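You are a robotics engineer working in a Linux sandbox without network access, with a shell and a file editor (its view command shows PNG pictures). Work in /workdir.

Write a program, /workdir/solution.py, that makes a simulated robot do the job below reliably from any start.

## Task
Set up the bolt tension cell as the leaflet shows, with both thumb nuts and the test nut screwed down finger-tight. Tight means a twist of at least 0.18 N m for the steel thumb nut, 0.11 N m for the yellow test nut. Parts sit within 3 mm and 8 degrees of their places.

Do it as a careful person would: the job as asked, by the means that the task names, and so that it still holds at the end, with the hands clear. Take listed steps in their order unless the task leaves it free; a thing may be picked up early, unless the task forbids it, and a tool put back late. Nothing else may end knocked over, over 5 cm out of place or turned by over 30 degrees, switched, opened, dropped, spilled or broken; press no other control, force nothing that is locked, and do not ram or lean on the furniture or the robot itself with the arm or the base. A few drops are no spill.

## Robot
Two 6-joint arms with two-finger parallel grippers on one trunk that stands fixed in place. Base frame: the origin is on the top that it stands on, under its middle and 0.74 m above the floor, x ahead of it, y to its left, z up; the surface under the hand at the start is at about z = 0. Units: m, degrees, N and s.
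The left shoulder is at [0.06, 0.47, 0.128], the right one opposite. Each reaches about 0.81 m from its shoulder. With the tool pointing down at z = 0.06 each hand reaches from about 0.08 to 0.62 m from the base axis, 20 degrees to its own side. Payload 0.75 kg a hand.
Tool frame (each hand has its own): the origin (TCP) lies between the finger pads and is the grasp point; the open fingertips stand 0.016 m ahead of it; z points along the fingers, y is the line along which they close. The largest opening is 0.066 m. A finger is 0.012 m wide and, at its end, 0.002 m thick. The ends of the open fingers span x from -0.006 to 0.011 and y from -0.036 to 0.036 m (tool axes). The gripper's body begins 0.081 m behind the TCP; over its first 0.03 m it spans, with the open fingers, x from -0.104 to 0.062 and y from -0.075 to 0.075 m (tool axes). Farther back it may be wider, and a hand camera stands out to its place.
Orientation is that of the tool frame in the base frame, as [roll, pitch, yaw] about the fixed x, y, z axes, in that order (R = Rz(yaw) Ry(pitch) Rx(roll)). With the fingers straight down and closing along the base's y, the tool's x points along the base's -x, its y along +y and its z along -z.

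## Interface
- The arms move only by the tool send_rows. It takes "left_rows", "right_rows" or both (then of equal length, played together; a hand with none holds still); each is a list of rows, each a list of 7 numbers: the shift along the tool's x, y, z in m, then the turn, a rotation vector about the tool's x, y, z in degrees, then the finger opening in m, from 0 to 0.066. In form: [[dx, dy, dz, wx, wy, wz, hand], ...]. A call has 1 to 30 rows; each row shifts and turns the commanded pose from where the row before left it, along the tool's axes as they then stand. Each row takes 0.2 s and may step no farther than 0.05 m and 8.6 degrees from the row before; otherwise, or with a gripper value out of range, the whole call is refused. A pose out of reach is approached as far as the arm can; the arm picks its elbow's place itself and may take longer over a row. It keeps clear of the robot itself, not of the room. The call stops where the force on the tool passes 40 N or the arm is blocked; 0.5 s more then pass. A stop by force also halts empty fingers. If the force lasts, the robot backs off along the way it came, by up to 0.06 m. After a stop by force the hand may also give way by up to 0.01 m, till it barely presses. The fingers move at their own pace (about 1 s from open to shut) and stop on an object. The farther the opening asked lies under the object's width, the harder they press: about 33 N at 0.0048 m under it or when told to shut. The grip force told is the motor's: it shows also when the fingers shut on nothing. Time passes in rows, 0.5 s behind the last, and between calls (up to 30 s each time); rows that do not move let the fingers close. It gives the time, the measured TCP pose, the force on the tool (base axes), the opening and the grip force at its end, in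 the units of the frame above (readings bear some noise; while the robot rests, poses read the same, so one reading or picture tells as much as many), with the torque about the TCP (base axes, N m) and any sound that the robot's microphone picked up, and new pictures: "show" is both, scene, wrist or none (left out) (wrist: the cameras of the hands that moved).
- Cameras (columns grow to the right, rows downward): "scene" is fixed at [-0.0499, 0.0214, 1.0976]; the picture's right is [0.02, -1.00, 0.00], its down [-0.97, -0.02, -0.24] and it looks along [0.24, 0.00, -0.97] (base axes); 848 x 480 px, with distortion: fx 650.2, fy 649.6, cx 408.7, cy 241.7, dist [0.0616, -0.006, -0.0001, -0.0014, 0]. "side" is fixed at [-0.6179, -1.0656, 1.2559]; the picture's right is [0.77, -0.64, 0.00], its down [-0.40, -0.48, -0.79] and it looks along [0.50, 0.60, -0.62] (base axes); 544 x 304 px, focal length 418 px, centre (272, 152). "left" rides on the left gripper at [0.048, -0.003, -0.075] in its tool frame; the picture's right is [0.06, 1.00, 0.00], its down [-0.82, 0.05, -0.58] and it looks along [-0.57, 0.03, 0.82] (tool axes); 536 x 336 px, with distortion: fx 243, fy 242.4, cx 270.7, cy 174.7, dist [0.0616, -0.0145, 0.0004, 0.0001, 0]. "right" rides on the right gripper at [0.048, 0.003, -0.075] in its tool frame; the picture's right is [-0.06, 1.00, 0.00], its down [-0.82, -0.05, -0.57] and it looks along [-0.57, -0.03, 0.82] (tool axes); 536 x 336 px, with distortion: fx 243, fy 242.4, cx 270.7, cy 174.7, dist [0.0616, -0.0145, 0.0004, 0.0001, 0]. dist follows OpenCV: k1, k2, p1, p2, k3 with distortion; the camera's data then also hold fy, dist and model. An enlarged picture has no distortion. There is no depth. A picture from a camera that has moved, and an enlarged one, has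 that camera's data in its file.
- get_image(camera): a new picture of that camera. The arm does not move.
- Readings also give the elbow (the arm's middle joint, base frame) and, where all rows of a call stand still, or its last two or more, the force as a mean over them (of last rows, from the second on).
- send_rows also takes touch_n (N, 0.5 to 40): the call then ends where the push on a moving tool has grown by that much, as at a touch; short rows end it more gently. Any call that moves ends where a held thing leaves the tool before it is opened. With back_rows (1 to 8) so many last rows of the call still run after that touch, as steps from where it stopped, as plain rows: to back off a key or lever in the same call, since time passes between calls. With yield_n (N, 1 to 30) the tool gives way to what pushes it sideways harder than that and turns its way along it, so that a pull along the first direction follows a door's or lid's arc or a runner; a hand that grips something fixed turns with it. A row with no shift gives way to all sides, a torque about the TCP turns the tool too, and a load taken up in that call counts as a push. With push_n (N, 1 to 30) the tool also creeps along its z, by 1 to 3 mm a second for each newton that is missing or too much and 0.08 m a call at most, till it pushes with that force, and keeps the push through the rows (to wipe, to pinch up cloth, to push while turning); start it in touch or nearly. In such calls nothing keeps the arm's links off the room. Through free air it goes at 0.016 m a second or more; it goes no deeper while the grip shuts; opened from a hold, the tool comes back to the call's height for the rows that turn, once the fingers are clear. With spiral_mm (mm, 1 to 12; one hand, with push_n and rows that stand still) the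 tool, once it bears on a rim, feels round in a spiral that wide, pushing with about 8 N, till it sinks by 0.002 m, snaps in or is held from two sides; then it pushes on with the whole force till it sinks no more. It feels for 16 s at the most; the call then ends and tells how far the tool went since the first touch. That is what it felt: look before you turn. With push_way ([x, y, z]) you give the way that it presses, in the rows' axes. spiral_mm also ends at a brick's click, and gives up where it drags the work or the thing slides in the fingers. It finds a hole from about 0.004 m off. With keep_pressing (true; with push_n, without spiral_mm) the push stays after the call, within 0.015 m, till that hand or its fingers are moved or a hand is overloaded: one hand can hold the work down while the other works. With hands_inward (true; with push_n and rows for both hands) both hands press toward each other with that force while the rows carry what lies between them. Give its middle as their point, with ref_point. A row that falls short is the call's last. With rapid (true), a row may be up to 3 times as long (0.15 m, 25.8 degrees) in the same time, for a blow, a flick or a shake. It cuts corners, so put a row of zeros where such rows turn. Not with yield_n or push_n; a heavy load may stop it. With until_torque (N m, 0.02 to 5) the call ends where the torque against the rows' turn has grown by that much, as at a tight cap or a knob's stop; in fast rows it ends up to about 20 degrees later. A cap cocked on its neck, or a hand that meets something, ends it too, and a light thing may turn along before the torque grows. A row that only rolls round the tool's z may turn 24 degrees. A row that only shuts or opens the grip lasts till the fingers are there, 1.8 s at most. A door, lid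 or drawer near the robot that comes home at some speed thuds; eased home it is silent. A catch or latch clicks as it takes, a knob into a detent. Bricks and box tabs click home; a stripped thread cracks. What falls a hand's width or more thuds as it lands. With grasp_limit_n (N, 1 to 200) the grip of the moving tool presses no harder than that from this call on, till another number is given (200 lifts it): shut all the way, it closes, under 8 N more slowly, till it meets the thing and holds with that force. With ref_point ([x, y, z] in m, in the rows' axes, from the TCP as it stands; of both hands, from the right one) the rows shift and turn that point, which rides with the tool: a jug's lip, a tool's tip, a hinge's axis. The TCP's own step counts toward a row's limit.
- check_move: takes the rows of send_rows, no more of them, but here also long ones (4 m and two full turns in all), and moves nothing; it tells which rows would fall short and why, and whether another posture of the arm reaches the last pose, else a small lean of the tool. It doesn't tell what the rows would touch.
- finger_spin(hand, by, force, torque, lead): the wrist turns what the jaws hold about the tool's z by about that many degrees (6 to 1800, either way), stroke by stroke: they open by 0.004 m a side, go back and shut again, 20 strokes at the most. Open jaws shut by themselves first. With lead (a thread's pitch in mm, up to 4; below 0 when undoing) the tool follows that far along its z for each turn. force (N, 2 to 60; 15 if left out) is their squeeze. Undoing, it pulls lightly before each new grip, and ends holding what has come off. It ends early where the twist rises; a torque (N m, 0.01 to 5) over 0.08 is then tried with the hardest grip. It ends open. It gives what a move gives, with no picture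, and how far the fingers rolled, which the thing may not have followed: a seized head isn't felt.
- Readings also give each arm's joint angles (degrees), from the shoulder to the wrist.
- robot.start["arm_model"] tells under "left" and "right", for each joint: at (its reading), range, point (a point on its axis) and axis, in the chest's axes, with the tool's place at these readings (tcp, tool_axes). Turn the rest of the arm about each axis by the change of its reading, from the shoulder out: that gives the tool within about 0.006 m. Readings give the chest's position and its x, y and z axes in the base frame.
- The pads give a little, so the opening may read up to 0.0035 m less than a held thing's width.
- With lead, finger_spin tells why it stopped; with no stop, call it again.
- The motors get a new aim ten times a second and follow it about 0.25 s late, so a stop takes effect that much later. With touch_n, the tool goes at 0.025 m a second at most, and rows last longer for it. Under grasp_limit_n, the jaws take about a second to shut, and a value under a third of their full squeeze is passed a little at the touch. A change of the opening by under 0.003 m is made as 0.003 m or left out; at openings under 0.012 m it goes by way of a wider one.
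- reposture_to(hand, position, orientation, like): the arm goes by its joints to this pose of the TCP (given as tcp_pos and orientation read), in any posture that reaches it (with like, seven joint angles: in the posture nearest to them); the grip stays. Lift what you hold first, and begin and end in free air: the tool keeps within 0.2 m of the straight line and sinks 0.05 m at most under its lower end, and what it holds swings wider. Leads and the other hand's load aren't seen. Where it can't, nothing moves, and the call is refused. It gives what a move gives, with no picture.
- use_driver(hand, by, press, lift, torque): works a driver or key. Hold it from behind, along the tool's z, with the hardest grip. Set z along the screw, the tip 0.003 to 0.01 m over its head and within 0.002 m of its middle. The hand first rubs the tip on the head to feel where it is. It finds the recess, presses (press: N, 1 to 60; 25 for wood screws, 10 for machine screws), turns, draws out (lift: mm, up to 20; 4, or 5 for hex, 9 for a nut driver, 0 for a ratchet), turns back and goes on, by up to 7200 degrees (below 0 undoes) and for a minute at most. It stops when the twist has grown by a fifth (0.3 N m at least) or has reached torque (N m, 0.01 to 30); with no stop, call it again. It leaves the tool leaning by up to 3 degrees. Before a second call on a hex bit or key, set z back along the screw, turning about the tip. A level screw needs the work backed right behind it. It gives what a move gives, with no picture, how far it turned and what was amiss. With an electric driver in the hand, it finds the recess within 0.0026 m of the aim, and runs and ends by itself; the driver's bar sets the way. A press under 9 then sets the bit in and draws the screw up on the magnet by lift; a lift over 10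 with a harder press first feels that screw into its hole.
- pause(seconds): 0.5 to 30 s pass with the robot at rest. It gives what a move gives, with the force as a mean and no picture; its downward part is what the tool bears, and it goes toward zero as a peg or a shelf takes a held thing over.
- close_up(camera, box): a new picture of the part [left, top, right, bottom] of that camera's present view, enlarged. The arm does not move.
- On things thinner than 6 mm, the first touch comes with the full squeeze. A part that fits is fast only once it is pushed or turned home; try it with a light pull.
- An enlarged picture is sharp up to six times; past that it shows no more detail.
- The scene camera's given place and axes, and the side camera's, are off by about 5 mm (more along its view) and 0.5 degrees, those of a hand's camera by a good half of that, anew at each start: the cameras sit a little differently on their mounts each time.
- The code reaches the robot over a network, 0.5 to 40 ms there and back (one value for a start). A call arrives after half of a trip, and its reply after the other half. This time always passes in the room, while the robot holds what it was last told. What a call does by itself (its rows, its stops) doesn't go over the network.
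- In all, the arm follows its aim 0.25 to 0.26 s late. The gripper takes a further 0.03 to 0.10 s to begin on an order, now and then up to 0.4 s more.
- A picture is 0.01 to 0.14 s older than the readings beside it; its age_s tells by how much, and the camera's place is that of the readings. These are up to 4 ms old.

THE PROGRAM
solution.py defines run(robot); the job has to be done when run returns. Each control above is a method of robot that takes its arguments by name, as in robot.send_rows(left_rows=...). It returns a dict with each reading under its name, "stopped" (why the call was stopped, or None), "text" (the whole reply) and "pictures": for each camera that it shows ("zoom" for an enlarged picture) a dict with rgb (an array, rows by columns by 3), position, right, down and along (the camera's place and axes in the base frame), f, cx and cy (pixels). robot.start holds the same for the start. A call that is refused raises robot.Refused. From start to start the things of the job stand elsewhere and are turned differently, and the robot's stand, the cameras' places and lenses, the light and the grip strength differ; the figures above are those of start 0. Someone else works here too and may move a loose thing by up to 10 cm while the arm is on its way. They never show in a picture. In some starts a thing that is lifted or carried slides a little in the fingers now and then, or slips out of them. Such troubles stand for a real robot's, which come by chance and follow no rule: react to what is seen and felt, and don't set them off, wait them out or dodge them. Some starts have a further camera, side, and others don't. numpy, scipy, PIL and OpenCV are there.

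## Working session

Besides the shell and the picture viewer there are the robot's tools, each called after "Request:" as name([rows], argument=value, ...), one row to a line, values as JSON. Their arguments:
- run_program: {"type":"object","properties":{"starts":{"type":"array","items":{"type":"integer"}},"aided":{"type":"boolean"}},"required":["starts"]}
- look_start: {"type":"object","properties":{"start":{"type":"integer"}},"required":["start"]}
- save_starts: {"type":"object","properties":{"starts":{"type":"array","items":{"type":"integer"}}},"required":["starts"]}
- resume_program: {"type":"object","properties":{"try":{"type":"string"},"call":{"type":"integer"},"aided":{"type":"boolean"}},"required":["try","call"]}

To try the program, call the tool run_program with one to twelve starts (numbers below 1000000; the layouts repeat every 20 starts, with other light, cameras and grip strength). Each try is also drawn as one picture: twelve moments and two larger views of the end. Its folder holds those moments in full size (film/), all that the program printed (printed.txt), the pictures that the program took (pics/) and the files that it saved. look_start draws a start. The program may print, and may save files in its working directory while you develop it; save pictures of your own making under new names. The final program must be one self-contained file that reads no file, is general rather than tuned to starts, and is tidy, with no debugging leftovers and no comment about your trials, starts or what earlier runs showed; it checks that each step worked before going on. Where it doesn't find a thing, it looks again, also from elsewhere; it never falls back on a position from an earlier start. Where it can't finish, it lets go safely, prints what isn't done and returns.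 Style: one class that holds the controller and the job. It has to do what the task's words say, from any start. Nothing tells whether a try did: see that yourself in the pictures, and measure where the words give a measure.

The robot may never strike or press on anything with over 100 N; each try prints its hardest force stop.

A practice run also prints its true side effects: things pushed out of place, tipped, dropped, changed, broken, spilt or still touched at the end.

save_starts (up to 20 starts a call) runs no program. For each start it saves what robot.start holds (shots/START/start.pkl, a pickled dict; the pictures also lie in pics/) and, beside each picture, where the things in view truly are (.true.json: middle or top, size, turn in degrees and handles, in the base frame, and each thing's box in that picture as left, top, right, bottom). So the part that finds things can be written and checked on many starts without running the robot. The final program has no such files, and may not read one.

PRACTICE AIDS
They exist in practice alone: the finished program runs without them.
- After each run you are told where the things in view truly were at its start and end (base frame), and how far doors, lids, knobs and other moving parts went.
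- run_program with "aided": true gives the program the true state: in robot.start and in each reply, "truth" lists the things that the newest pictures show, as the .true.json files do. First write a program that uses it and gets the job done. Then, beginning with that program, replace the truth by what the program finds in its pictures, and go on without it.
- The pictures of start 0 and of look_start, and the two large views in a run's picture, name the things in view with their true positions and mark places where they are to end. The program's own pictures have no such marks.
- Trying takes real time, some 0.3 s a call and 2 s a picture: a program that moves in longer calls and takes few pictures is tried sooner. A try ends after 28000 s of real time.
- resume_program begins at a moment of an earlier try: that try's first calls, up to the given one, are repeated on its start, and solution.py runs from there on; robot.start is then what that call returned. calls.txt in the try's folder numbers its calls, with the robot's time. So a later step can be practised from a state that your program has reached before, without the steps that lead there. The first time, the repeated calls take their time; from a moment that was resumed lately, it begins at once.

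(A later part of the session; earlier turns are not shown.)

```bash
cd /workdir && sed -n 1,520p src/job.py
```

```text
from core import *
from shapes import *
from robot_model import *
from finder import *

# ------------------------------------------------------------------ the job

HOVER = 5.5
GRIP_POINT = np.array([0, 0, 11.0])
ROLL_BACK, ROLL_ON = -160, 140
SEEN, CLEARLY_SEEN = 0.4, 0.58
LAST_RESORT = 25
SEATING_TORQUE, SPARE_TORQUE = 0.08, 0.1


class Trouble(Exception):
    """A step did not go as planned."""


class TensionCellJob:
    """Drives both arms, keeps track of the parts and builds the cell."""

    def __init__(self, robot):
        self.robot = robot
        self.arms = {side: Record(side=side, opening=WIDEST, lag=np.zeros((2, 6)), mount=None, held=None, grip=None,
                                  errors=np.zeros(len(ERROR_SIZES)), doubt=np.diag(ERROR_SIZES ** 2),
                                  seen_at=None, parked=False, way_out=Z) for side in SHOULDERS}
        self.note(robot.start)
        for side, arm in self.arms.items():
            arm.command = arm.reading
            arm.given_mount = inverse(arm.reading) @ make_view(robot.start['pictures'][side]).T
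        self.board = self.base = self.leaflet = self.overview = None
        self.stand = body_of(STAND, np.eye(4))
        self.furniture = [body_of(TABLE, np.eye(4)), self.stand]
        self.steps = leaflet_steps()
        self.parts, self.not_there, self.crowded = [], [], {}
        self.setbacks, self.chance = 0, np.random.default_rng(0)

    def say(self, *words):
        pass

    # -------------------------------------------------------------- moving

    def note(self, reply):
        for side, arm in self.arms.items():
            R = Rotation.from_euler('xyz', reply[side + '_orientation'], degrees=True).as_matrix()
            arm.reading = frame(R, 1000 * np.array(reply[side + '_tcp_pos']))
            arm.q, arm.posture = joints_for(side, arm.reading), list(reply[side + '_joint angles'])
            arm.width = 1000 * reply[side + '_grip_width']
            arm.twist = -np.dot(reply[side + '_moment'], R[:, 2])
        return reply

    def true_pose(self, arm, reading=None):
        """Where the tool really is, by what the hand camera has taught about this arm."""
        reading = arm.reading if reading is None else reading
        return nudge(error_terms(arm.side, joints_for(arm.side, reading)) @ arm.errors, reading[:3, 3]) @ reading

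    def reading_for(self, arm, pose):
        reading = pose
        for _ in range(4):
            reading = nudge(difference(pose, self.true_pose(arm, reading)), reading[:3, 3]) @ reading
        return reading

    def reachable(self, arm, pose):
        return self.true_pose(arm, within_reach(arm.side, self.reading_for(arm, pose)))

    def rows_to(self, arm, *commands):
        """Rows through these commanded poses, rounded as the robot rounds them."""
        rows = []
        for goal in commands:
            start, step = arm.command, difference(goal, arm.command)
            n = int(max(np.linalg.norm(step[:3]) / 45, np.linalg.norm(step[3:]) / (8 * DEG))) + 1
            for k in range(n):
                row = inverse(arm.command) @ blend(start, goal, (k + 1) / n)
                rows.append(self.row(arm, row[:3, 3], turn_vector(row[:3, :3]) / DEG))
        return rows

    def rows_rolling(self, arm, degrees, pace):
        n = int(abs(degrees) / pace) + 1
        return [self.row(arm, np.zeros(3), Z * degrees / n) for _ in range(n)]

    def row(self, arm, move, twist):
        move, twist = np.round(move, 1), np.round(twist, 2)
        arm.command = arm.command @ frame(turn(twist * DEG), move)
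        return [*(move / 1000).tolist(), *twist.tolist(), arm.opening / 1000]

    def play(self, arm, rows, **options):
        """Returns whether the torque that was asked for ended the rows; raises at any other stop."""
        for first in range(0, len(rows), 30):
            reply = self.note(self.robot.send_rows(**{arm.side + '_rows': rows[first:first + 30]}, **options))
            if reply['stopped'] or 'commanded pose is now' in reply['text']:
                if 'left the tool' in reply['text']:
                    self.lose(arm)
                self.anchor(arm)
                if 'torque grew' in reply['text']:
                    return True
                raise Trouble(f"the {arm.side} arm stopped: {reply['stopped']}")
        return False

    def send(self, arm, commands):
        self.play(arm, self.rows_to(arm, *commands))

    def anchor(self, arm):
        """Sets the command outright to one that holds the arm where it is."""
        arm.command = self.lead(arm, arm.q, 0)
        angles = Rotation.from_matrix(arm.command[:3, :3]).as_euler('xyz', degrees=True)
        self.note(self.robot.reposture_to(hand=arm.side, position=(arm.command[:3, 3] / 1000).tolist(),
                                          orientation=angles.tolist(), like=arm.posture))

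    def lead(self, arm, q, way):
        """The command that brings the joints to q when they turn this way (-1, 1, or 0 to hold)."""
        lag = joint_lag(arm.side, q, arm.held.kind.mass if arm.held else 0) + arm.lag
        return chain(arm.side, q + lag.mean(0) + way * (lag[1] - lag[0]) / 2)[0]

    def learn_lag(self, arm, q, way):
        short = np.clip(q - arm.q, -0.6 * DEG, 0.6 * DEG) * (np.abs(way) > 0.9)
        arm.lag = 0.95 * arm.lag + short * np.where([way < 0, way > 0], 0.35, 0.2)

    def follow(self, arm, goals, speed):
        """Goes through true poses in straight lines at about `speed` mm a row."""
        start, q, commands = arm.reading, arm.q, []
        for goal in goals:
            end = self.reading_for(arm, goal)
            q0, q1 = q, joints_for(arm.side, end)
            if joint_room(q1) < min(joint_room(q0), 0) - 4:
                raise Trouble(f"a pose is out of the {arm.side} arm's reach")
            n = int(max(np.linalg.norm(difference(end, start)[:3]), 4 * np.abs(q1 - q0).max() / DEG) / speed) + 1
            shares = np.arange(1, n + 1) / n
            for share in shares if n < 3 else np.r_[0.3 / n, shares[:-1], 1 - 0.4 / n, 1 - 0.1 / n, 1]:
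                last, q = q, joints_for(arm.side, between(arm.side, start, end, share))
                way = np.where(np.abs(q1 - q0) > 0.12 * DEG, np.sign(q - last), 0)
                commands.append(self.lead(arm, q, way))
            start = end
        self.send(arm, commands + commands[-1:])
        return q, way

    def creep(self, arm, goal, spot, within, tries, yaw_lever, height_share=0.25):
        """Brings a spot of the tool's frame to its goal. Any joint that turns scatters a little,
        so each correction uses only those that are worth it. A hand that stays far off is blocked,
        and is pushed no further. Returns the weighted miss in mm."""
        weights, size = np.array([1, 1, height_share, 20, 20, yaw_lever]), np.inf
        for attempt in range(tries + 1):
            now = self.true_pose(arm) @ frame(p=spot)
            miss = difference(goal @ frame(p=spot), now) * weights
            self.say('   creep', miss / weights * [1, 1, 1, 57.3, 57.3, 57.3], round(np.linalg.norm(miss), 2))
            before, size = size, np.linalg.norm(miss)
            if size < within or size > max(4, 0.8 * before) or attempt == tries:
                break
            _, points, axes = chain(arm.side, arm.q)
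            J = np.array([np.r_[np.cross(a, now[:3, 3] - p), a] * weights for p, a in zip(points, axes)]).T
            scatter = (J ** 2).sum(0) * JOINT_SCATTER ** 2
            steps = [np.linalg.lstsq(J * used, miss, rcond=1e-6)[0] * used for used in JOINT_CHOICES]
            step = min(steps, key=lambda s: ((J @ s - miss) ** 2).sum() + scatter @ (s != 0))
            q, way = arm.q + step, np.sign(step)
            n = 2 + int(np.linalg.norm(miss / weights) / 2)
            self.send(arm, [self.lead(arm, q - step * k / n, way) for k in range(n - 1, -1, -1)])
            self.learn_lag(arm, q, way)
        return size

    def swung(self, arm, pose, height):
        """The pose that a turn of the shoulder alone makes of this one, so much higher."""
        _, points, axes = chain(arm.side, joints_for(arm.side, pose))
        angle = height / np.cross(axes[1], pose[:3, 3] - points[1])[2]
        return nudge(np.r_[0, 0, 0, axes[1] * angle], points[1]) @ pose

    def dip(self, arm, depth):
        """Lowers the tool by the shoulder alone, which keeps its aim best."""
        step = np.eye(6)[1] * (joints_for(arm.side, self.swung(arm, arm.reading, -depth)) - arm.q)
        n = 2 + int(depth / 1.2)
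        self.send(arm, [self.lead(arm, arm.q + step * k / n, np.sign(step)) for k in range(n + 1)])

    def set_fingers(self, arm, opening):
        arm.opening = float(np.clip(opening, 0, WIDEST))
        self.send(arm, [arm.command] * 2)

    def relax(self, arm):
        self.send(arm, [self.lead(arm, arm.q, 0)] * 2)

    def obstacles(self, *skip):
        return [b for b in self.furniture + self.parts if all(b is not s for s in skip)]

    def clearance(self, points, *skip):
        return min(gap(b, points).min() for b in self.obstacles(*skip))

    def travel(self, arm, goal, speed=22):
        """Rises as far as the things on the way demand, crosses over and sinks to the goal."""
        for other in self.arms.values():
            if other is not arm and not other.parked:
                self.park(other)
        arm.parked = False
        self.cross(arm, goal, speed)

    def rise(self, arm, height):
        self.follow(arm, [self.reachable(arm, frame(p=height * arm.way_out) @ self.true_pose(arm))], 6)

    def cross(self, arm, goal, speed):
        """Passes in front of the robot's stand and over all else, and keeps above the tallest loose part
        all the way, since any of them may have been moved."""
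        start = self.true_pose(arm)
        arm.lag, arm.way_out = arm.lag / 2, Z
        points = hand_points(max(arm.width, arm.opening))
        if arm.held:
            points = np.vstack([points, apply(arm.grip, arm.held.kind.hull)])
        q0, q1 = joints_for(arm.side, [start, goal])
        n = 3 + int(max(np.linalg.norm((goal - start)[:2, 3]) / 12, np.abs(q1 - q0).max() / DEG / 8))
        poses = np.array([between(arm.side, start, goal, share) for share in np.linspace(0, 1, n)])
        obstacles = self.obstacles(arm.held, self.stand)
        if np.linalg.norm((goal - start)[:2, 3]) > 40:
            tops = [apply(p.T, p.kind.hull)[:, 2].max() for p in self.parts if not p.fitted and p is not arm.held]
            obstacles.append(body_of(TABLE, shift(z=min(max(tops, default=0), 80) - 8)))
        bends, forward = arch(np.r_[0, detours(poses, points, [self.stand], X, 40)[1:-1], 0])
        poses[:, 0, 3] += forward
        crests, lifts = arch(detours(poses, points, obstacles, Z, 12))
        corners = [self.reachable(arm, raised(poses[k], lifts[k]))
                   for k in sorted(bends | crests) if lifts[k] + forward[k] > 0]
        self.follow(arm, corners + [goal], speed)
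        if np.linalg.norm((self.true_pose(arm) - goal)[:3, 3]) > 15:
            raise Trouble(f'something holds the {arm.side} arm up')

    def park(self, arm):
        side = np.sign(SHOULDERS[arm.side][1])
        self.cross(arm, shift(250, side * 680, 230) @ spin(Z, side * 45) @ DOWN, 28)
        arm.parked = True

    # -------------------------------------------------------------- looking with a hand

    def hand_view(self, arm, focus=None, across=70):
        """A picture of the hand camera, whole or enlarged around a point, placed by the arm's model."""
        whole = make_view(self.robot.start['pictures'][arm.side])
        box = [0, 0, *whole.size.tolist()]
        if focus is not None:
            whole.T = self.true_pose(arm) @ arm.mount
            box = crop_box(whole, focus, across)
        view = make_view(self.robot.close_up(camera=arm.side, box=box)['pictures']['zoom'])
        if arm.mount is not None:
            view.T = arm.mount
            shadow = np.zeros(view.rgb.shape[:2], np.uint8)
            for outline in both_fingers(FINGER_SHADOW, max(arm.width - 1.5, 0)):
                cv2.fillPoly(shadow, [np.clip(project(view, outline), -3e4, 3e4).astype(np.int32)], 1)
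            reach = int(2 + view.f / 150)
            view.shadow = cv2.dilate(shadow, np.ones((2 * reach + 1,) * 2))
            view.between = arm.width / 2 - 0.5
            view.hand = inverse(arm.mount)
            view.T = self.true_pose(arm) @ arm.mount
        return view

    def find_mount(self, arm):
        """Measures the camera's place on the hand from the fingers' outlines at three openings."""
        shots = []
        for opening in (WIDEST, 40, 18):
            self.set_fingers(arm, opening)
            view = self.hand_view(arm)
            view.T = arm.given_mount
            edges = [e for f in both_fingers(FINGER, arm.width) for e in zip(f, f[1:])]
            view.only = body_of(shape({'lines': edges}), np.eye(4))
            shots.append(view)
        camera = body_of(None, arm.given_mount, spread(3, 3, 3, 0.3, 0.3, 0.3))
        fit(shots, [v.only for v in shots], camera, (10, 8, 5, 3, 2, 1.2, 0.8))
        arm.mount = camera.T
        self.say('mount', difference(camera.T, arm.given_mount) * [1, 1, 1, 57.3, 57.3, 57.3], agreement(shots, [v.only for v in shots]))
        self.set_fingers(arm, WIDEST)

    def look(self, arm, subject=None, focus=None, across=70):
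        """Takes pictures, and from them the pose of what the hand holds, of the hand and of the subject."""
        views = [self.hand_view(arm)] + ([] if focus is None else [self.hand_view(arm, focus, across)])
        if arm.held:
            self.fit_held(arm, views)
        if not self.fit_hand(arm, views, subject, 0):
            self.fit_hand(arm, views, subject, np.diag(BOARD_PUSHED ** 2))
        for view in views:
            view.T = self.true_pose(arm) @ arm.mount
        if arm.held:
            arm.held.T = self.held_pose(arm)
        return views

    def fit_hand(self, arm, views, subject, more_doubt):
        """Updates the arm's errors, as a Kalman filter does; returns False if the views tell against the fit."""
        moved = 90 if arm.seen_at is None else np.linalg.norm(arm.q - arm.seen_at) / DEG
        keep = np.r_[np.ones(len(ERROR_SIZES) - 6), [0.95 * np.exp(-moved / 25)] * 6]
        arm.errors = arm.errors * keep
        arm.doubt = arm.doubt * np.outer(keep, keep) + np.diag((1 - keep ** 2) * ERROR_SIZES ** 2)
        arm.seen_at = arm.q
        terms, before = error_terms(arm.side, arm.q), arm.doubt + more_doubt
        doubt = terms @ before @ terms.T
        guess = self.true_pose(arm)
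        carried = [body_of(arm.held.shape, guess @ arm.grip)] if arm.held else []
        trials = []
        for start in self.hand_starts(arm, views[0], guess, doubt, carried):
            hand = body_of(None, start, np.linalg.cholesky(doubt), guess)
            bodies = [body_of(b.shape, b.T, b.free, b.prior) for b in self.landmarks(arm)]
            for view in views:
                view.T = start @ arm.mount
            fit(views[:1], bodies, hand, (6, 4, 2.5), carried, 5)
            trials.append((agreement(views[:1], bodies, carried)[0], len(trials), hand, bodies))
        _, _, hand, bodies = max(trials)
        for view in views:
            view.T = hand.T @ arm.mount
        carried = [body_of(arm.held.shape, hand.T @ arm.grip)] if arm.held else []
        fit(views, bodies, hand, (3, 1.8, 1.1, 0.8), carried)
        score, count = agreement(views, bodies, carried)
        self.say('  look', arm.side, round(score, 2), count, difference(hand.T, guess) * [1, 1, 1, 57.3, 57.3, 57.3], np.sqrt(np.diag(hand.covariance)) * [1, 1, 1, 57.3, 57.3, 57.3])
        if score < 0.48:
            return count < 1000
        gain = before @ terms.T @ np.linalg.inv(doubt)
        arm.errors = arm.errors + gain @ difference(hand.T, guess)
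        arm.doubt = before - 0.95 * gain @ (doubt - hand.covariance) @ gain.T
        for known, fitted in zip(self.landmarks(arm), bodies):
            if known is subject:
                known.T = fitted.T
        return True

    def landmarks(self, arm):
        return [self.board, self.base] + [p for p in self.parts if p is not arm.held]

    def hand_starts(self, arm, view, guess, doubt, carried):
        """Poses to start the fit from; a pose that is much in doubt is first searched for in the picture."""
        sizes = np.sqrt(np.diag(doubt))
        reach = 2.5 * view.f * (np.linalg.norm(sizes[:2]) / (guess[2, 3] + 60) + np.linalg.norm(sizes[3:5]))
        starts = [guess]
        for roll in (-4, 0, 4) if sizes[5] > DEG else (0,) if reach > 8 else ():
            view.T = guess @ arm.mount @ spin(Z, roll)
            bodies = self.landmarks(arm)
            edges = [visible_edges(view, b, bodies + carried, 4) for b in bodies]
            pixels, normals = np.vstack([e.pixels for e in edges]), np.vstack([e.normals for e in edges])
            if len(pixels) > 20:
                for _, (u, v) in best_shifts(view, pixels, normals, min(reach, 45), 2.0, 2):
                    starts.append(view.T @ frame(turn(np.array([v, -u, 0]) / view.f)) @ inverse(arm.mount))
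        return starts

    def fit_held(self, arm, views):
        """Measures how the part sits in the fingers, where it may have slid or swung."""
        tool = self.true_pose(arm)
        free = spread(1.5, 0.5, 1.0, 1.0, 3, 2, tool)
        part = best_fit(views, arm.held.shape, [tool @ arm.grip], free)
        if part.match < CLEARLY_SEEN:
            slides = [tool @ nudge(np.array([x, 0, z, 0, swing * DEG, 0]), GRIP_POINT) @ arm.grip
                      for x in (0, -4, 4) for z in (0, -3, 3, 6, 10) for swing in (0, -12, 12)]
            slid = best_fit(views, arm.held.shape, slides, free)
            part = slid if slid.match > part.match + 0.1 else part
        self.say('  held', round(part.match, 2), difference(inverse(tool) @ part.T, arm.grip) * [1, 1, 1, 57.3, 57.3, 57.3])
        if part.match < 0.3:
            raise Trouble(f'the {arm.held.kind.name} is not seen in the fingers')
        arm.grip = inverse(tool) @ part.T

    def inspect(self, arm, part, across, guesses=(), rest=None, rivals=()):
        """Looks at a part, which is where it was thought to be or at one of the guesses, or else is given up.
        A rival pose has to look clearly better. The pose `rest` is taken if it is near and looks as good."""
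        expected = part.T
        views = self.look(arm, part, expected[:3, 3], across)
        others = [b for b in self.landmarks(arm) if b is not part]
        found = best_fit(views, part.shape, [part.T, expected, *guesses], part.free, others)
        self.say('  inspect', part.kind.name, round(found.match, 2), difference(found.T, part.T) * [1, 1, 1, 57.3, 57.3, 57.3])
        if rivals:
            rival = best_fit(views, part.shape, rivals, spread(2, 2, 2, 8, 8, 5), others)
            self.say('  rival', round(rival.match, 2), round(rival.score, 1), round(found.score, 1), round(tilt(rival.T)))
            found = rival if rival.score > 1.15 * found.score and rival.match > 0.5 else found
        if found.match < SEEN:
            self.give_up(part, 'is not where it was expected')
        if rest is not None and abs(found.T[2, 3] - rest[2, 3]) < 2.2:
            resting = best_fit(views, part.shape, [rest], spread(1, 1, 0.05, 0.1, 0.1, 3), others)
            self.say('  resting', round(resting.match, 2), difference(resting.T, found.T) * [1, 1, 1, 57.3, 57.3, 57.3])
            if resting.match > found.match - 0.05:
                part.T = part.prior = found.T = resting.T
        if np.linalg.norm(difference(found.T, part.T) * [1, 1, 1, 10, 10, 10]) > 2:
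            part.T = part.prior = found.T
        part.T, part.prior = (spun_like(part.kind, T, expected) for T in (part.T, part.prior))

    def calibrate(self, arm):
        """Learns the arm's errors from views of the board in different postures."""
        side = np.sign(SHOULDERS[arm.side][1])
        y = self.base.T[1, 3]
        postures = ((300, 110, 170, 0, 0), (300, 110, 170, -60, 0), (300, 230, 150, 50, 0),
                    (370, 290, 130, -40, -20), (230, 280, 130, -90, 15), (300, 90, 150, -60, -20))
        for k, (x, out, z, yaw, pitch) in enumerate(postures):
            self.travel(arm, shift(x, side * max(side * y + out, 60), z) @ spin(Z, side * yaw) @ spin(Y, pitch) @ DOWN)
            if k == 0:
                self.find_mount(arm)
            self.look(arm)

    # -------------------------------------------------------------- looking for the parts

    def scene_view(self, focus):
        box = crop_box(self.overview, focus, 0)
        view = make_view(self.robot.close_up(camera='scene', box=box)['pictures']['zoom'])
        view.T = self.overview.T
        return view

    def find_board(self):
        """Takes an overview and fits the scene camera to the board, whose first pose fixes the map."""
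        for _ in range(3):
            view = make_view(self.robot.get_image(camera='scene')['pictures']['scene'])
            camera = body_of(None, view.T, spread(5, 5, 8, 0.5, 0.5, 0.5))
            board = body_of(shape(vars(BOARD), vars(BASE)), search_board(view), spread(30, 30, 0, 0, 0, 3))
            fit([view], [board], None, (4, 2.5))
            fit([view], [board], camera, (3, 1.8, 1.1, 0.8))
            self.say('board', board.T[:3, 3], agreement([view], [board]))
            if agreement([view], [board])[0] > SEEN:
                break
        else:
            raise Trouble('the board with the base is not seen')
        if self.board is None:
            self.board, self.base = body_of(BOARD, board.T), body_of(BASE, board.T)
            self.leaflet = body_of(LEAFLET, board.T @ LEAFLET_ON_BOARD, spread(8, 20, 0, 0, 0, 1.5))
            fit([view], [self.leaflet], None, (10, 6, 3, 1.5))
            self.furniture += [self.board, self.base, self.leaflet]
        view.T = self.board.T @ inverse(board.T) @ view.T
        self.overview = view

    def missing(self):
        """The kinds of which fewer parts are known than the cell needs."""
        kinds = {s.kind.name: s.kind for s in self.steps}.values()
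        return [k for k in kinds if sum(p.kind is k for p in self.parts) < sum(s.kind is k for s in self.steps)]

    def remember(self, part):
        part.T = part.prior = standard_pose(part.kind, part.T)
        lean = 0.3 if tilt(part.T) < 1 else 3
        part.free, part.fitted = spread(1.5, 1.5, lean / 2, lean, lean, 2), False
        self.forget(part)
        self.parts.append(part)
        self.say(' found', part.kind.name, part.T[:3, 3], round(tilt(part.T)), round(getattr(part, 'match', 0), 2))

    def forget(self, part):
        self.parts = [p for p in self.parts if p is not part]

    def give_up(self, part, reason):
        self.forget(part)
        self.not_there.append(part)
        raise Trouble(f'the {part.kind.name} {reason}')

    def lose(self, arm):
        self.forget(arm.held)
        arm.held = None

    def is_behind_robot(self, point, eye):
        sight = np.linspace(point, eye, 60)
        joints = [[*chain(arm.side, arm.q)[1], arm.reading[:3, 3]] for arm in self.arms.values() if arm.parked]
        links = np.vstack([np.linspace(points[:-1], points[1:], 12).reshape(-1, 3) for points in joints])
        return gap(self.stand, sight).min() < 12 or np.linalg.norm(sight[:, None] - links, axis=2).min() < 55

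    def search(self, whole, enlarge, tries, before=None):
        """Goes through what stands out in a view till no part is missing, first for parts that lie flat,
        then for those in awkward places. Doubtful finds come last."""
        def is_new(part):
            return (any(part.kind is k for k in self.missing())
                    and all(gap(p, part.T[:3, 3]) > 2 or p.fitted for p in self.parts))

        def unexplained(count):
            fresh = (point for point in points[:tries] if self.missing()
                     and not any(covers(p, point, eye) for p in self.parts if not p.fitted))
            return islice(fresh, count)

        eye, doubtful = whole.T[:3, 3], []
        points = [p for p in blobs(whole, self.board, self.leaflet, before) if not self.is_behind_robot(p, eye)]
        wood = warmth(whole, apply(self.board.T, np.c_[rectangle(700, 200), [BOARD_TOP] * 4])).mean()
        for awkward, count in ((False, tries), (True, 12)):
            for point in unexplained(count):
                ground = [self.board, self.base, *self.parts]
                part = recognise(enlarge(point), point, self.missing(), ground, wood, awkward)
                self.say('   blob', point[:2], awkward, part and (part.kind.name, round(part.match, 2), round(part.score, 2), round(tilt(part.T))))
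                if part is None or part.match < SEEN or hidden(self.leaflet, part.T[None, :3, 3], eye)[0]:
                    continue
                misses = sum(p.kind is part.kind and np.linalg.norm((p.T - part.T)[:3, 3]) < 12 for p in self.not_there)
                part.score /= 1 + misses
                if part.match > CLEARLY_SEEN + 0.08 * misses and is_new(part):
                    self.remember(part)
                else:
                    doubtful.append(part)
        for part in sorted(doubtful, key=lambda p: -p.score):
            if is_new(part):
                self.remember(part)

    def survey(self):
        """With the arms out of the way, checks the known loose parts from above and looks for the others."""
        for arm in self.arms.values():
            if not arm.parked:
                self.park(arm)
        before = self.overview
        self.find_board()
        for part in [p for p in self.parts if not p.fitted]:
            others = [b for b in (self.board, self.base, *self.parts) if b is not part]
            seen = best_fit([self.scene_view(part.T[:3, 3])], part.shape, [part.T], part.free, others)
            self.say('   still', part.kind.name, round(seen.match, 2))
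            if seen.match < SEEN:
                self.forget(part)
        self.search(self.overview, self.scene_view, 70, before)

    def search_cell(self, arm, step):
        """Looks whether the step's part is already somewhere between its entry and its seat."""
        views = self.look(arm, None, self.station(step, step.seat)[:3, 3], 110)
        part = best_fit(views, step.kind.shape, self.way_in(step), spread(1, 1, 1.5, 2, 2, 15), self.landmarks(arm))
        self.say('  in the cell', round(part.match, 2), part.T[:3, 3])
        if part.match > 0.5:
            part.kind = step.kind
            self.remember(part)

    def sweep(self, step):
        """Looks for the step's part with the hand cameras, all over the board."""
        for along in (0, 150, -150, 300, -300):
            for x in (260, 360):
                spot = np.array([x, self.board.T[1, 3] + along, 190])
                arm = self.arms['left' if spot[1] > 0 else 'right']
                self.travel(arm, self.reachable(arm, frame(DOWN[:3, :3], spot)))
                whole = self.look(arm)[0]
                self.search(whole, lambda point: self.hand_view(arm, point, 130), 8)
                if self.loose(step.kind):
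                    return
        raise Trouble(f'the {step.kind.name} is not found')

    # -------------------------------------------------------------- planning

    def loose(self, kind):
        return [p for p in self.parts if p.kind is kind and not p.fitted]

    def guide(self, step):
        return next((p for p in self.parts if p.kind is step.guide and p.fitted), self.base)

    def station(self, step, height):
        """The pose of the step's part at this height on the axis that leads it in."""
        axis = self.guide(step).T @ shift(step.x)
        return frame(self.base.T[:3, :3], axis[:3, 3] + axis[:3, 2] * (height - axis[2, 3]) / axis[2, 2])
```

```bash
cd /workdir && sed -n 520,1010p src/job.py
```

```text
        return frame(self.base.T[:3, :3], axis[:3, 3] + axis[:3, 2] * (height - axis[2, 3]) / axis[2, 2])

    def seat(self, step):
        return self.base.T @ shift(step.x, 0, step.seat)

    def way_in(self, step):
        turns = range(0, 60, 20) if step.kind is TEST_NUT else [0]
        return [self.station(step, z) @ spin(Z, a) for z in np.arange(step.seat, step.entry + 2, 3) for a in turns]

    def has_arrived(self, part, step, short=1.5):
        """Whether a part is on its seat, or no more than `short` above it, or a nut anywhere on its thread."""
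        T = inverse(self.seat(step)) @ part.T
        half = step.kind.step / 2
        turned = abs((np.arctan2(T[1, 0], T[0, 0]) / DEG + half) % step.kind.step - half)
        return (np.hypot(*T[:2, 3]) < 2.5 and tilt(T) < 6 and (turned < 8 or step.lead > 0)
                and -2 < T[2, 3] < (step.entry - step.seat + 0.5 if step.lead else short))

    def grasps(self, part, pitches, rises=(0, 2, 3.5), by_ends=False):
        """Tool poses in the part's frame, across it or also `by_ends`, each with the width it closes on and a cost.
        Pitched, higher, wider and off-centre ones cost more, and so do those whose fingers do not close level."""
        kind, found = part.kind, []
        centred = len(pitches) == 1
        holds = [(shift(x, 0, kind.height / 2 - kind.depth + 4.5) @ spin(Z, yaw), width)
                 for yaw, width in kind.grips for x in ((0, -8, 8, -14, 14) if kind is PLATE else (0,))]
        holds += [(spin(X, side), kind.height) for side in (90, -90) if by_ends and kind.height < WIDEST - 12]
        for (hold, width), pitch in product(holds, pitches):
            pose = part.T @ hold @ spin(Y, pitch) @ DOWN @ shift(0 if centred else -1.5, 0, -GRIP_POINT[2])
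            off_axis = 180 - tilt(pose) if by_ends else abs(pitch)
            cost = ((min(off_axis, 30) / 18) ** 2 + 20 * pose[2, 1] ** 2 + abs(hold[0, 3])
                    + 5 * (kind is TEST_NUT and width > kind.grips[0][1]))
            if pose[2, 2] < -0.5 and abs(pose[2, 1]) < (0.55 if tilt(part.T) < 45 else 0.3):
                found += [Record(T=inverse(part.T) @ raised(pose, rise), width=width, within=0.7 if centred else 1.2,
                                 cost=cost + 0.5 * rise, ways=None) for rise in rises]
        return found

    def crowding(self, part, pose, width):
        """A cost that grows as the open hand nears other things; to brush them is a last resort."""
        key = (*np.round(pose[:3].ravel(), 1), width)
        if key not in self.crowded:
            points, body = apply(pose, hand_points(min(width + 12, WIDEST))), apply(pose, HAND_BODY)
            short = 0.5 - self.clearance(points, part)
            self.crowded[key] = (np.inf if short > 3 else (short > 0) * (LAST_RESORT + 10 * short)
                                 + 0.3 * max(6 - self.clearance(points + 6 * Z, part), 0) ** 2
                                 + 0.1 * max(8 - self.clearance(body, part), 0) ** 2
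                                 + 0.01 * max(30 - gap(self.stand, body).min(), 0) ** 2)
        return self.crowded[key]

    def ways_out(self, part, grasp):
        """The clear ways, per mm of height, on which the hand can come and take the part away:
        straight up, or back along the fingers, as is needed where something is overhead."""
        if grasp.ways is None:
            pose = part.T @ grasp.T
            points = np.vstack([apply(pose, hand_points(min(grasp.width + 12, WIDEST))), apply(part.T, part.kind.hull)])
            paths = [(way, np.outer([15, 25, 25, 25], way) + np.outer([0, 0, 15, 30], Z))
                     for way in (Z, pose[:3, 2] / pose[2, 2])]
            grasp.ways = [way for way, path in paths if self.clearance(points + path[:, None], part) > -1.5]
        return grasp.ways

    def plan(self, part, goals, grasps, lift):
        """The best arm, grasp and goal such that the hand gets to both ends and `lift` above them, or None.
        After setbacks chance has a say, so that what has failed is not simply repeated."""
        if not grasps:
            return None
        tools = np.array([g.T for g in grasps])
        picks, places = part.T @ tools, np.array(goals) @ tools[:, None]
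        options = []
        for arm in self.arms.values():
            swing = np.abs(joints_for(arm.side, places)[..., 5] - joints_for(arm.side, picks)[:, None, 5])
            costs = ((self.strain(arm, picks, 45) + [g.cost for g in grasps])[:, None]
                     + self.strain(arm, places, lift) + 0.05 * swing
                     + self.setbacks * self.chance.random((len(grasps), 1)))
            options += [(costs[i, j], arm, i, j) for i, j in zip(*np.nonzero(np.isfinite(costs)))]
        best = Record(cost=np.inf)
        for cost, arm, i, j in sorted(options, key=lambda o: o[0]):
            if cost >= best.cost:
                break
            cost += self.crowding(part, picks[i], grasps[i].width)
            if cost < best.cost and not self.ways_out(part, grasps[i]):
                cost += 2 * LAST_RESORT
            if cost < best.cost:
                cost += self.crowding(part, places[i, j], grasps[i].width)
            if cost < best.cost:
                best = Record(cost=cost, arm=arm, start=part.T, grasp=grasps[i], goal=goals[j])
        return best if np.isfinite(best.cost) else None

    def strain(self, arm, poses, lift):
        """A cost that grows as poses, and those above them, near the arm's limits."""
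        sample = frame(DOWN[:3, :3], poses.reshape(-1, 4, 4)[0, :3, 3])
        wrist_error = apply(self.reading_for(arm, sample), -LINKS[5]) - apply(sample, -LINKS[5])
        q = joints_for(arm.side, frame(p=wrist_error) @ np.array([poses, raised(poses, lift)]))
        room = joint_room(q).min(0)
        return np.where((room > 7) & (poses[..., 2, 2] < -0.5),
                        (np.maximum(28 - room, 0) / 12) ** 2 + 0.1 * q[0, ..., 5] ** 2, np.inf)

    def plan_fitting(self, part, step):
        if tilt(part.T) > 45:
            return None
        goals = [self.seat(step) @ spin(Z, a) for a in range(0, 360, part.kind.step)]
        grasps = self.grasps(part, (0,) if step.lead else (0, -10, 10, -20, 20))
        return self.plan(part, goals, grasps, max(step.entry - step.seat + 25, 40))

    def free_places(self, part, ways, near):
        """Spot by spot on the board, the nearest to a point first, the poses just above it in which the part
        is turned one of these ways and has room for itself and the fingers."""
        things = [body_of(FITTINGS, self.board.T), self.base, self.leaflet] + [p for p in self.parts if p is not part]
        ways = np.array([frame(way[:3, :3]) for way in ways])
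        hulls = np.array([apply(way, part.kind.hull) for way in ways])
        lifts = np.array([shift(z=4 - hull[:, 2].min()) for hull in hulls])
        grid = apply(self.board.T, list(product(range(-360, 361, 30), range(-105, 106, 30), [BOARD_TOP])))
        for spot in sorted(grid, key=lambda p: np.linalg.norm((p - near)[:2])):
            if min(gap(b, spot + 3 * Z) for b in things) > 24:
                footprints = hulls[:, ::3] * [1, 1, 0] + spot + 3 * Z
                room = np.min([gap(b, footprints) for b in things], (0, 2))
                on_board = outside(rectangle(800, 260), apply(inverse(self.board.T), footprints)).max(1) < -6
                free = on_board & (room > 18)
                if free.any():
                    yield frame(p=spot) @ lifts[free] @ ways[free]

    def moves(self, part, step, grasps, faces):
        """A few plans that put the part on one of these faces at a free spot, with the cost of going on from there.
        On its side it is laid along the board, where there is room for the hand at both its ends."""
        plans, start = [], part.T
        ways = [spin(Z, yaw) @ face for face in faces for yaw in range(0, 360, 15)]
        places = self.free_places(part, [way for way in ways if abs(way[0, 2]) < 0.6], 215 * X)
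        taking = self.plan(part, [raised(start, 20)], grasps, 20)
        for goals in islice(places, 60 if taking else 0):
            plan = self.plan(part, goals, grasps, 40)
            if plan and tilt(plan.goal) < 45:
                part.T = raised(plan.goal, -4)
                onward = self.plan_fitting(part, step)
                plan.cost += min(onward.cost if onward else np.inf, np.inf if tilt(start) < 8 else LAST_RESORT)
                part.T = start
            plans += [plan] if plan and np.isfinite(plan.cost) else []
            if sum(p.cost < taking.cost + 20 for p in plans) >= 5:
                break
        return plans

    def plan_moves(self, part, step):
        """Moves to a free spot that stand the part up, or bring it to an arm that can fit it. A part that
        is upside down goes on its side first, and one in a cramped place is first taken out as it lies."""
        kind, now, plans = part.kind, part.T, []
        if tilt(now) < 45:
            pitches, faces, turns = (0, 10, 20, 30, 40, 50), [np.eye(4)], [np.eye(4)]
        elif tilt(now) < 135:
            pitches, faces, turns = (35, 40, 45, 50, 55), [np.eye(4)], [np.eye(4)] + [spin(X, 180)] * kind.flips
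        else:
            pitches, faces = (125, 130, 135, 140, 145), [face for face, _ in kind.faces if 45 < tilt(face) < 135]
            turns = [spin(Z, a) for a in range(0, 180, max(kind.step, 30))]
        for part.T in now @ np.array(turns):
            grasps = self.grasps(part, sorted({side * pitch for pitch in pitches for side in (1, -1)}))
            grasps = [g for g in grasps if tilt(now) < 135 or np.abs(g.T[:2, 1]).max() > 0.99]
            plans += self.moves(part, step, grasps, faces)
        part.T = now
        if all(p.cost > LAST_RESORT for p in plans):
            any_way = self.grasps(part, range(-180, 180, 8), by_ends=True)
            plans += self.moves(part, step, any_way, [frame(levelled(kind, now)[:3, :3])])
            self.setbacks += 1
        return plans

    # -------------------------------------------------------------- picking and placing

    def pick(self, arm, part, grasp):
        def over(height):
            pose = part.T @ grasp.T
            up = unit(way - pose[:3, 1] * (way @ pose[:3, 1]))
            depth = (apply(part.T, part.kind.hull) @ up).max() - apply(pose, [3, 0, 16]) @ up
            return frame(p=up * (depth + height)) @ pose

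        planned = part.prior = part.T
        way = [*self.ways_out(part, grasp), Z][0]
        arm.opening = min(grasp.width + 24, WIDEST)
        self.travel(arm, over(30))
        arm.way_out = way
        self.inspect(arm, part, 80, rivals=look_alikes(part.kind, part.T))
        if np.linalg.norm(difference(part.T, planned)[3:]) > 14 * DEG:
            self.remember(part)
            raise Trouble(f'the {part.kind.name} lies another way than it seemed')
        arm.opening = min(grasp.width + 12, WIDEST)
        self.follow(arm, [over(6)], 8)
        self.inspect(arm, part, 55)
        self.creep(arm, over(6), GRIP_POINT, 1.5, 2, 10)
        self.follow(arm, [raised(part.T @ grasp.T, 1)], 4)
        self.creep(arm, part.T @ grasp.T, GRIP_POINT, grasp.within, 5, 10, 0.7)
        self.say(' grasp miss', difference(inverse(part.T) @ self.true_pose(arm), grasp.T) * [1, 1, 1, 57.3, 57.3, 57.3])
        self.grip(arm, grasp.width)
        arm.held, arm.grip = part, inverse(self.true_pose(arm)) @ part.T
        arm.grip[1, 3] = inverse(grasp.T)[1, 3]
        self.rise(arm, 23)
        self.look(arm, None, self.held_pose(arm)[:3, 3], 55)

    def grip(self, arm, width):
        self.set_fingers(arm, 0)
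        self.say(' width', arm.width, width)
        if not width - 5 < arm.width < width + 3:
            raise Trouble(f'the {arm.side} hand did not get a proper grip')

    def held_pose(self, arm):
        return self.true_pose(arm) @ arm.grip

    def line_up(self, arm, step, turned):
        """Brings the held part's lower end to just over where it first meets the cell; returns the miss."""
        def entry():
            return self.station(step, step.entry) @ turned

        foot = np.array([0, 0, -step.kind.height / 2])
        self.travel(arm, self.reachable(arm, raised(entry(), 25) @ inverse(arm.grip)))
        self.look(arm, self.guide(step), apply(entry(), foot) + 15 * Z, 80)
        self.follow(arm, [self.swung(arm, entry() @ inverse(arm.grip), HOVER + 2.5)], 5)
        for _ in range(4):
            self.look(arm, self.guide(step), apply(entry(), foot) + 4 * Z, 60)
            aim = (arm, self.swung(arm, entry() @ inverse(arm.grip), HOVER), apply(arm.grip, foot))
            miss = self.creep(*aim, 0.9, 0, step.kind.lever)
            if miss < 0.9:
                break
            miss = self.creep(*aim, 0.6, 4, step.kind.lever)
        return miss

    def work_down(self, arm, pose, slack, pushes):
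        """Lowers the held part to a pose, and where it sticks, pushes and wiggles; returns how far above it stays.
        The arm is soft, so a push is given by how many mm the command lies beyond the part."""
        def above():
            return self.held_pose(arm)[2, 3] - pose[2, 3]

        self.follow(arm, [raised(pose, -2) @ inverse(arm.grip)], 2.5)
        self.say('  pressed', difference(self.held_pose(arm), pose) * [1, 1, 1, 57.3, 57.3, 57.3], self.robot.last[arm.side + '_contact_force'])
        for push in pushes:
            if above() > slack:
                self.follow(arm, [raised(pose, -max(push - above(), 3)) @ inverse(arm.grip)], 2.5)
                self.say('  pushed', difference(self.held_pose(arm), pose) * [1, 1, 1, 57.3, 57.3, 57.3], self.robot.last[arm.side + '_contact_force'])
            if above() > slack:
                self.wiggle(arm, 2.5)
                self.say('  wiggled', difference(self.held_pose(arm), pose) * [1, 1, 1, 57.3, 57.3, 57.3], self.robot.last[arm.side + '_contact_force'])
        return above()

    def wiggle(self, arm, size):
        middle = arm.command
        angles = np.arange(12) * 60 * DEG
        twists = [[size * np.cos(a), size * np.sin(a), 0, 0, 0, size * np.sin(1.5 * a) / 40] for a in angles]
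        self.send(arm, [nudge(np.array(t), middle[:3, 3]) @ middle for t in twists] + [middle])

    def insert(self, arm, step, turned):
        """Takes the held part down to its seat, or a tight one well on its way there."""
        for _ in range(4):
            self.line_up(arm, step, turned)
            self.dip(arm, self.held_pose(arm)[2, 3] - step.entry + 3)
            self.say('  dipped', difference(self.held_pose(arm), self.station(step, step.entry) @ turned) * [1, 1, 1, 57.3, 57.3, 57.3])
            started = self.station(step, step.entry - 7) @ turned
            if step.entry - step.seat < 12 or self.work_down(arm, started, 3, [12]) < 3:
                if self.work_down(arm, self.seat(step) @ turned, 1.2, [12, 17]) < (7 if step.kind is BUSH else 1.5):
                    return
            self.follow(arm, [self.reachable(arm, self.station(step, step.entry + 8) @ turned @ inverse(arm.grip))], 4)
        raise Trouble(f'the {step.kind.name} does not go home')

    def release(self, arm, rest, guesses=()):
        """Lets go, draws the fingers off and looks how the part stands."""
        part = arm.held
        part.T = part.prior = self.held_pose(arm)
        part.free = spread(1.5, 1.5, 1.5, 2, 2, 3)
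        self.relax(arm)
        arm.held = None
        self.set_fingers(arm, arm.width + 12)
        self.rise(arm, max(35, part.kind.depth + 8))
        self.inspect(arm, part, 70, [rest, *guesses], rest)
        self.say(' released', part.kind.name, difference(inverse(self.base.T) @ part.T, np.eye(4)) * [1, 1, 1, 57.3, 57.3, 57.3])

    def nearest_arm(self, part):
        return min(self.arms.values(), key=lambda arm: self.strain(arm, frame(DOWN[:3, :3], part.T[:3, 3]), 40))

    def push_home(self, bush, step):
        """Pushes a bush that sticks in the plate down with the fingertips, one on each side of the bolt."""
        def on_top(height):
            return frame(level, bush.T[:3, 3] + Z * (BUSH.height / 2 + height)) @ shift(-3.3, 0, -15.6)

        arm = self.nearest_arm(bush)
        level = DOWN[:3, :3] @ turn(-Z * joints_for(arm.side, frame(DOWN[:3, :3], bush.T[:3, 3]))[5])
        arm.opening = 30
        self.travel(arm, self.reachable(arm, on_top(30)))
        self.inspect(arm, bush, 70)
        self.follow(arm, [on_top(3)], 5)
        self.set_fingers(arm, 16)
        self.creep(arm, on_top(2), GRIP_POINT, 0.7, 5, 3)
        self.dip(arm, 3)
        self.note(self.robot.send_rows(**{arm.side + '_rows': self.rows_to(arm, *[arm.command] * 15)}, push_n=24))
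        self.say('  pushed home', difference(self.true_pose(arm), on_top(0)), self.robot.last[arm.side + '_contact_force'], self.robot.last['text'][-300:])
        self.anchor(arm)
        self.set_fingers(arm, 30)
        self.rise(arm, 35)
        self.inspect(arm, bush, 70, self.way_in(step), self.seat(step))

    def put_down(self, arm, tool):
        """Takes the hand to a pose over the board, lowers it till the part or the hand nearly touches, and lets go."""
        part = arm.held
        self.travel(arm, raised(tool, 20))
        self.look(arm, None, self.held_pose(arm)[:3, 3], 80)
        points = np.vstack([hand_points(arm.width + 12), apply(arm.grip, part.kind.hull)])
        tool = raised(tool, 20.7 - self.clearance(apply(raised(tool, 20), points), part))
        self.follow(arm, [raised(tool, 1.5)], 3)
        self.creep(arm, tool, GRIP_POINT, 1.5, 3, 3, 1.5)
        rest = levelled(part.kind, self.held_pose(arm))
        rest[2, 3] = resting_height(part.kind, rest, [self.board])
        self.release(arm, rest)
        self.remember(part)

    def set_aside(self, arm):
        """Puts the held part on a free spot near by: flat on a face if the arm can, else with the fingers down."""
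        part, near = arm.held, (arm.reading[:3, 3] + SHOULDERS[arm.side]) / 2 + 100 * X
        for way in (levelled(part.kind, self.held_pose(arm)), DOWN @ arm.grip):
            for goals in self.free_places(part, [spin(Z, yaw) @ way for yaw in range(0, 360, 30)], near):
                poses = goals @ inverse(arm.grip)
                costs = self.strain(arm, poses, 40) + 0.2 * np.abs(joints_for(arm.side, poses)[:, 5] - arm.q[5])
                pose = poses[np.argmin(costs)]
                open_hand = apply(raised(pose, 3), hand_points(arm.width + 12))
                if costs.min() < np.inf and self.clearance(open_hand, part) > 0:
                    return self.put_down(arm, pose)
        raise Trouble(f'there is no room for the {part.kind.name}')

    # -------------------------------------------------------------- screwing

    def twist(self, arm, degrees, pace, press):
        """Rolls the wrist with a light push; returns whether the nut began to bind."""
        self.send(arm, [raised(self.lead(arm, arm.q, np.eye(6)[1]), -press)])
        binds = self.play(arm, self.rows_rolling(arm, degrees, pace), until_torque=SEATING_TORQUE)
        self.say('  twisted to', round(arm.q[5] / DEG), 'asked', round(degrees), binds, round(arm.twist, 2))
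        self.relax(arm)
        return binds

    def wring(self, arm, enough):
        """Turns on in small steps, till the twist is enough or the fingers must have slipped.
        Returns the twist's peak, as a mean of two readings."""
        last = peak = 0.0
        for _ in range(9):
            self.play(arm, self.rows_rolling(arm, 3, 4))
            last, peak = arm.twist, max(peak, (last + arm.twist) / 2)
            self.say('  wrung', round(last, 2), round(peak, 3), self.robot.last[arm.side + '_grip_force'])
            if peak > enough:
                break
        self.relax(arm)
        return peak

    def start_nut(self, arm, step, turned):
        """Sets the held nut on its thread and gives it the first turn."""
        roll = joints_for(arm.side, self.seat(step) @ turned @ inverse(arm.grip))[5] / DEG
        if self.line_up(arm, step, turned @ spin(Z, roll - ROLL_BACK - 5)) > 1.6:
            raise Trouble(f'the {step.kind.name} could not be lined up with its thread')
        if tilt(DOWN @ arm.grip) > 6 or np.hypot(*arm.grip[:2, 3]) > 2:
            raise Trouble(f'the {step.kind.name} sits askew in the fingers')
        self.dip(arm, self.held_pose(arm)[2, 3] - step.entry + 4)
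        nut, grip = arm.held, arm.grip
        nut.T, arm.held = self.held_pose(arm), None
        self.twist(arm, ROLL_ON - arm.q[5] / DEG, 12, 3)
        arm.held, arm.grip = nut, grip

    def nut_grip(self, arm, nut):
        """The pose in which the fingers take the nut by its sides with the wrist rolled well back."""
        level = frame(turn_onto(nut.T[:3, 2], Z) @ nut.T[:3, :3], nut.T[:3, 3])
        poses = np.array([level @ g.T for g in self.grasps(nut, (0,), (0,)) if g.width == nut.kind.grips[0][1]])
        return poses[np.argmin((joints_for(arm.side, poses)[:, 5] / DEG - ROLL_BACK + 5) % 360)]

    def tighten(self, nut, step):
        """Turns a nut that is on its thread down stroke by stroke, then wrings it till the twist has passed
        the asked one by SPARE_TORQUE: at once or, where the fingers slip before that, summed over new grips."""
        arm, width = self.nearest_arm(nut), nut.kind.grips[0][1]
        arm.opening = width + 13
        self.travel(arm, self.reachable(arm, raised(self.nut_grip(arm, nut), 22)))
        nut.free = spread(0.7, 0.7, 1.0, 0.7, 0.7, 4)
        self.inspect(arm, nut, 60)
        self.follow(arm, [raised(self.nut_grip(arm, nut), 1)], 4)
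        spare = 0
        for _ in range(18):
            self.inspect(arm, nut, 60)
            left = nut.T[2, 3] - step.seat
            self.say(' nut', difference(nut.T, self.seat(step))[:3])
            self.creep(arm, self.nut_grip(arm, nut), GRIP_POINT, 0.9, 3, 10, 0.6)
            self.grip(arm, width)
            start = arm.q[5]
            stroke = (ROLL_ON - start / DEG, 12) if left > step.lead + 0.4 else (170, 6)
            if spare > 0 or self.twist(arm, *stroke, 3 if nut.T[2, 3] > step.entry - 2.5 else 1):
                spare += max(self.wring(arm, step.tight + SPARE_TORQUE) - step.tight, 0)
            turned = (arm.q[5] - start) / DEG
            nut.T = nut.prior = shift(z=-min(step.lead * turned / 360, max(left, 0))) @ nut.T @ spin(Z, -turned)
            self.set_fingers(arm, width + 13)
            if spare > SPARE_TORQUE - 0.005:
                self.rise(arm, 30)
                self.inspect(arm, nut, 60)
                self.say(' tight', difference(nut.T, self.seat(step))[:3])
                if nut.T[2, 3] > step.seat + 2:
                    raise Trouble(f'the {nut.kind.name} binds above its seat')
                return
            back = joints_for(arm.side, self.reading_for(arm, self.nut_grip(arm, nut)))[5] - arm.q[5]
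            self.play(arm, self.rows_rolling(arm, back / DEG, 23))
        raise Trouble(f'the {nut.kind.name} does not come tight')

    # -------------------------------------------------------------- the steps

    def bring(self, part, step):
        """Fits the part, or moves it to where it can be fitted from."""
        self.crowded.clear()
        fitting = self.plan_fitting(part, step)
        plans = [fitting] if fitting else []
        if not fitting or fitting.cost > LAST_RESORT:
            plans += self.plan_moves(part, step)
        if not plans:
            self.give_up(part, 'cannot be taken where it seems to be')
        plan = min(plans, key=lambda p: p.cost)
        arm, part.T, direct = plan.arm, plan.start, plan is fitting
        self.say('plan', part.kind.name, 'direct' if direct else 'move', arm.side, round(plan.cost, 2), joints_for(arm.side, part.T @ plan.grasp.T) / DEG, joints_for(arm.side, plan.goal @ plan.grasp.T) / DEG, plan.goal[:3, 3])
        self.pick(arm, part, plan.grasp)
        if direct:
            (self.start_nut if step.lead else self.insert)(arm, step, inverse(self.seat(step)) @ plan.goal)
            rest = levelled(part.kind, self.held_pose(arm))
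            rest[2, 3] = step.seat
            self.release(arm, rest, self.way_in(step))
        else:
            self.put_down(arm, plan.goal @ plan.grasp.T)

    def let_go(self, arm):
        """Frees a hand: what it holds goes on the board, and the open fingers come up."""
        self.anchor(arm)
        if arm.held and arm.width < 3:
            self.lose(arm)
        if arm.held:
            self.set_aside(arm)
        else:
            self.set_fingers(arm, max(arm.opening, arm.width + 12))
            self.rise(arm, 35)

    def recover(self, step):
        for arm in self.arms.values():
            if not arm.parked:
                self.let_go(arm)
                over_cell = np.linalg.norm((self.true_pose(arm) - self.seat(step))[:2, 3]) < 60
                if over_cell and any(k is step.kind for k in self.missing()):
                    self.search_cell(arm, step)
        self.survey()

    def carry_out(self, step):
        trouble, self.setbacks = None, 0
        for _ in range(16):
            try:
                if trouble:
                    self.recover(step)
                trouble = None
                if not self.loose(step.kind):
                    self.sweep(step)
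                part = max(self.loose(step.kind), key=lambda p: (self.has_arrived(p, step),
                                                                 step.x * (inverse(self.base.T) @ p.T)[0, 3]))
                if not self.has_arrived(part, step):
                    sticks = part.kind is BUSH and self.has_arrived(part, step, 9)
                    (self.push_home if sticks else self.bring)(part, step)
                    continue
                if step.lead:
                    self.tighten(part, step)
                part.prior, part.free = part.T, spread(0.5, 0.5, 0.3, 0.5, 0.5, 1)
                part.fitted = step.done = True
                return
            except (Trouble, self.robot.Refused) as error:
                trouble, self.setbacks = error, self.setbacks + 1
                print(f'{step.kind.name}: {error}')
        raise Trouble(f'the {step.kind.name} could not be fitted')

    def get_ready(self):
        for arm in self.arms.values():
            self.anchor(arm)
        self.survey()
        for arm in self.arms.values():
            self.calibrate(arm)

    def finish(self):
        for arm in self.arms.values():
            try:
                if arm.held or arm.opening == 0:
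                    self.let_go(arm)
                if not arm.parked:
                    self.park(arm)
            except (Trouble, self.robot.Refused) as error:
                print(error)
        to_do = [step.kind.name for step in self.steps if not step.done]
        print('Not done: ' + ', '.join(to_do) if to_do else 'The cell is built and its three nuts are tight.')

    def run(self):
        try:
            self.get_ready()
            for step in self.steps:
                self.carry_out(step)
        except (Trouble, self.robot.Refused) as error:
            print(f'Giving up: {error}')
        self.finish()


def run(robot):
    TensionCellJob(robot).run()
```

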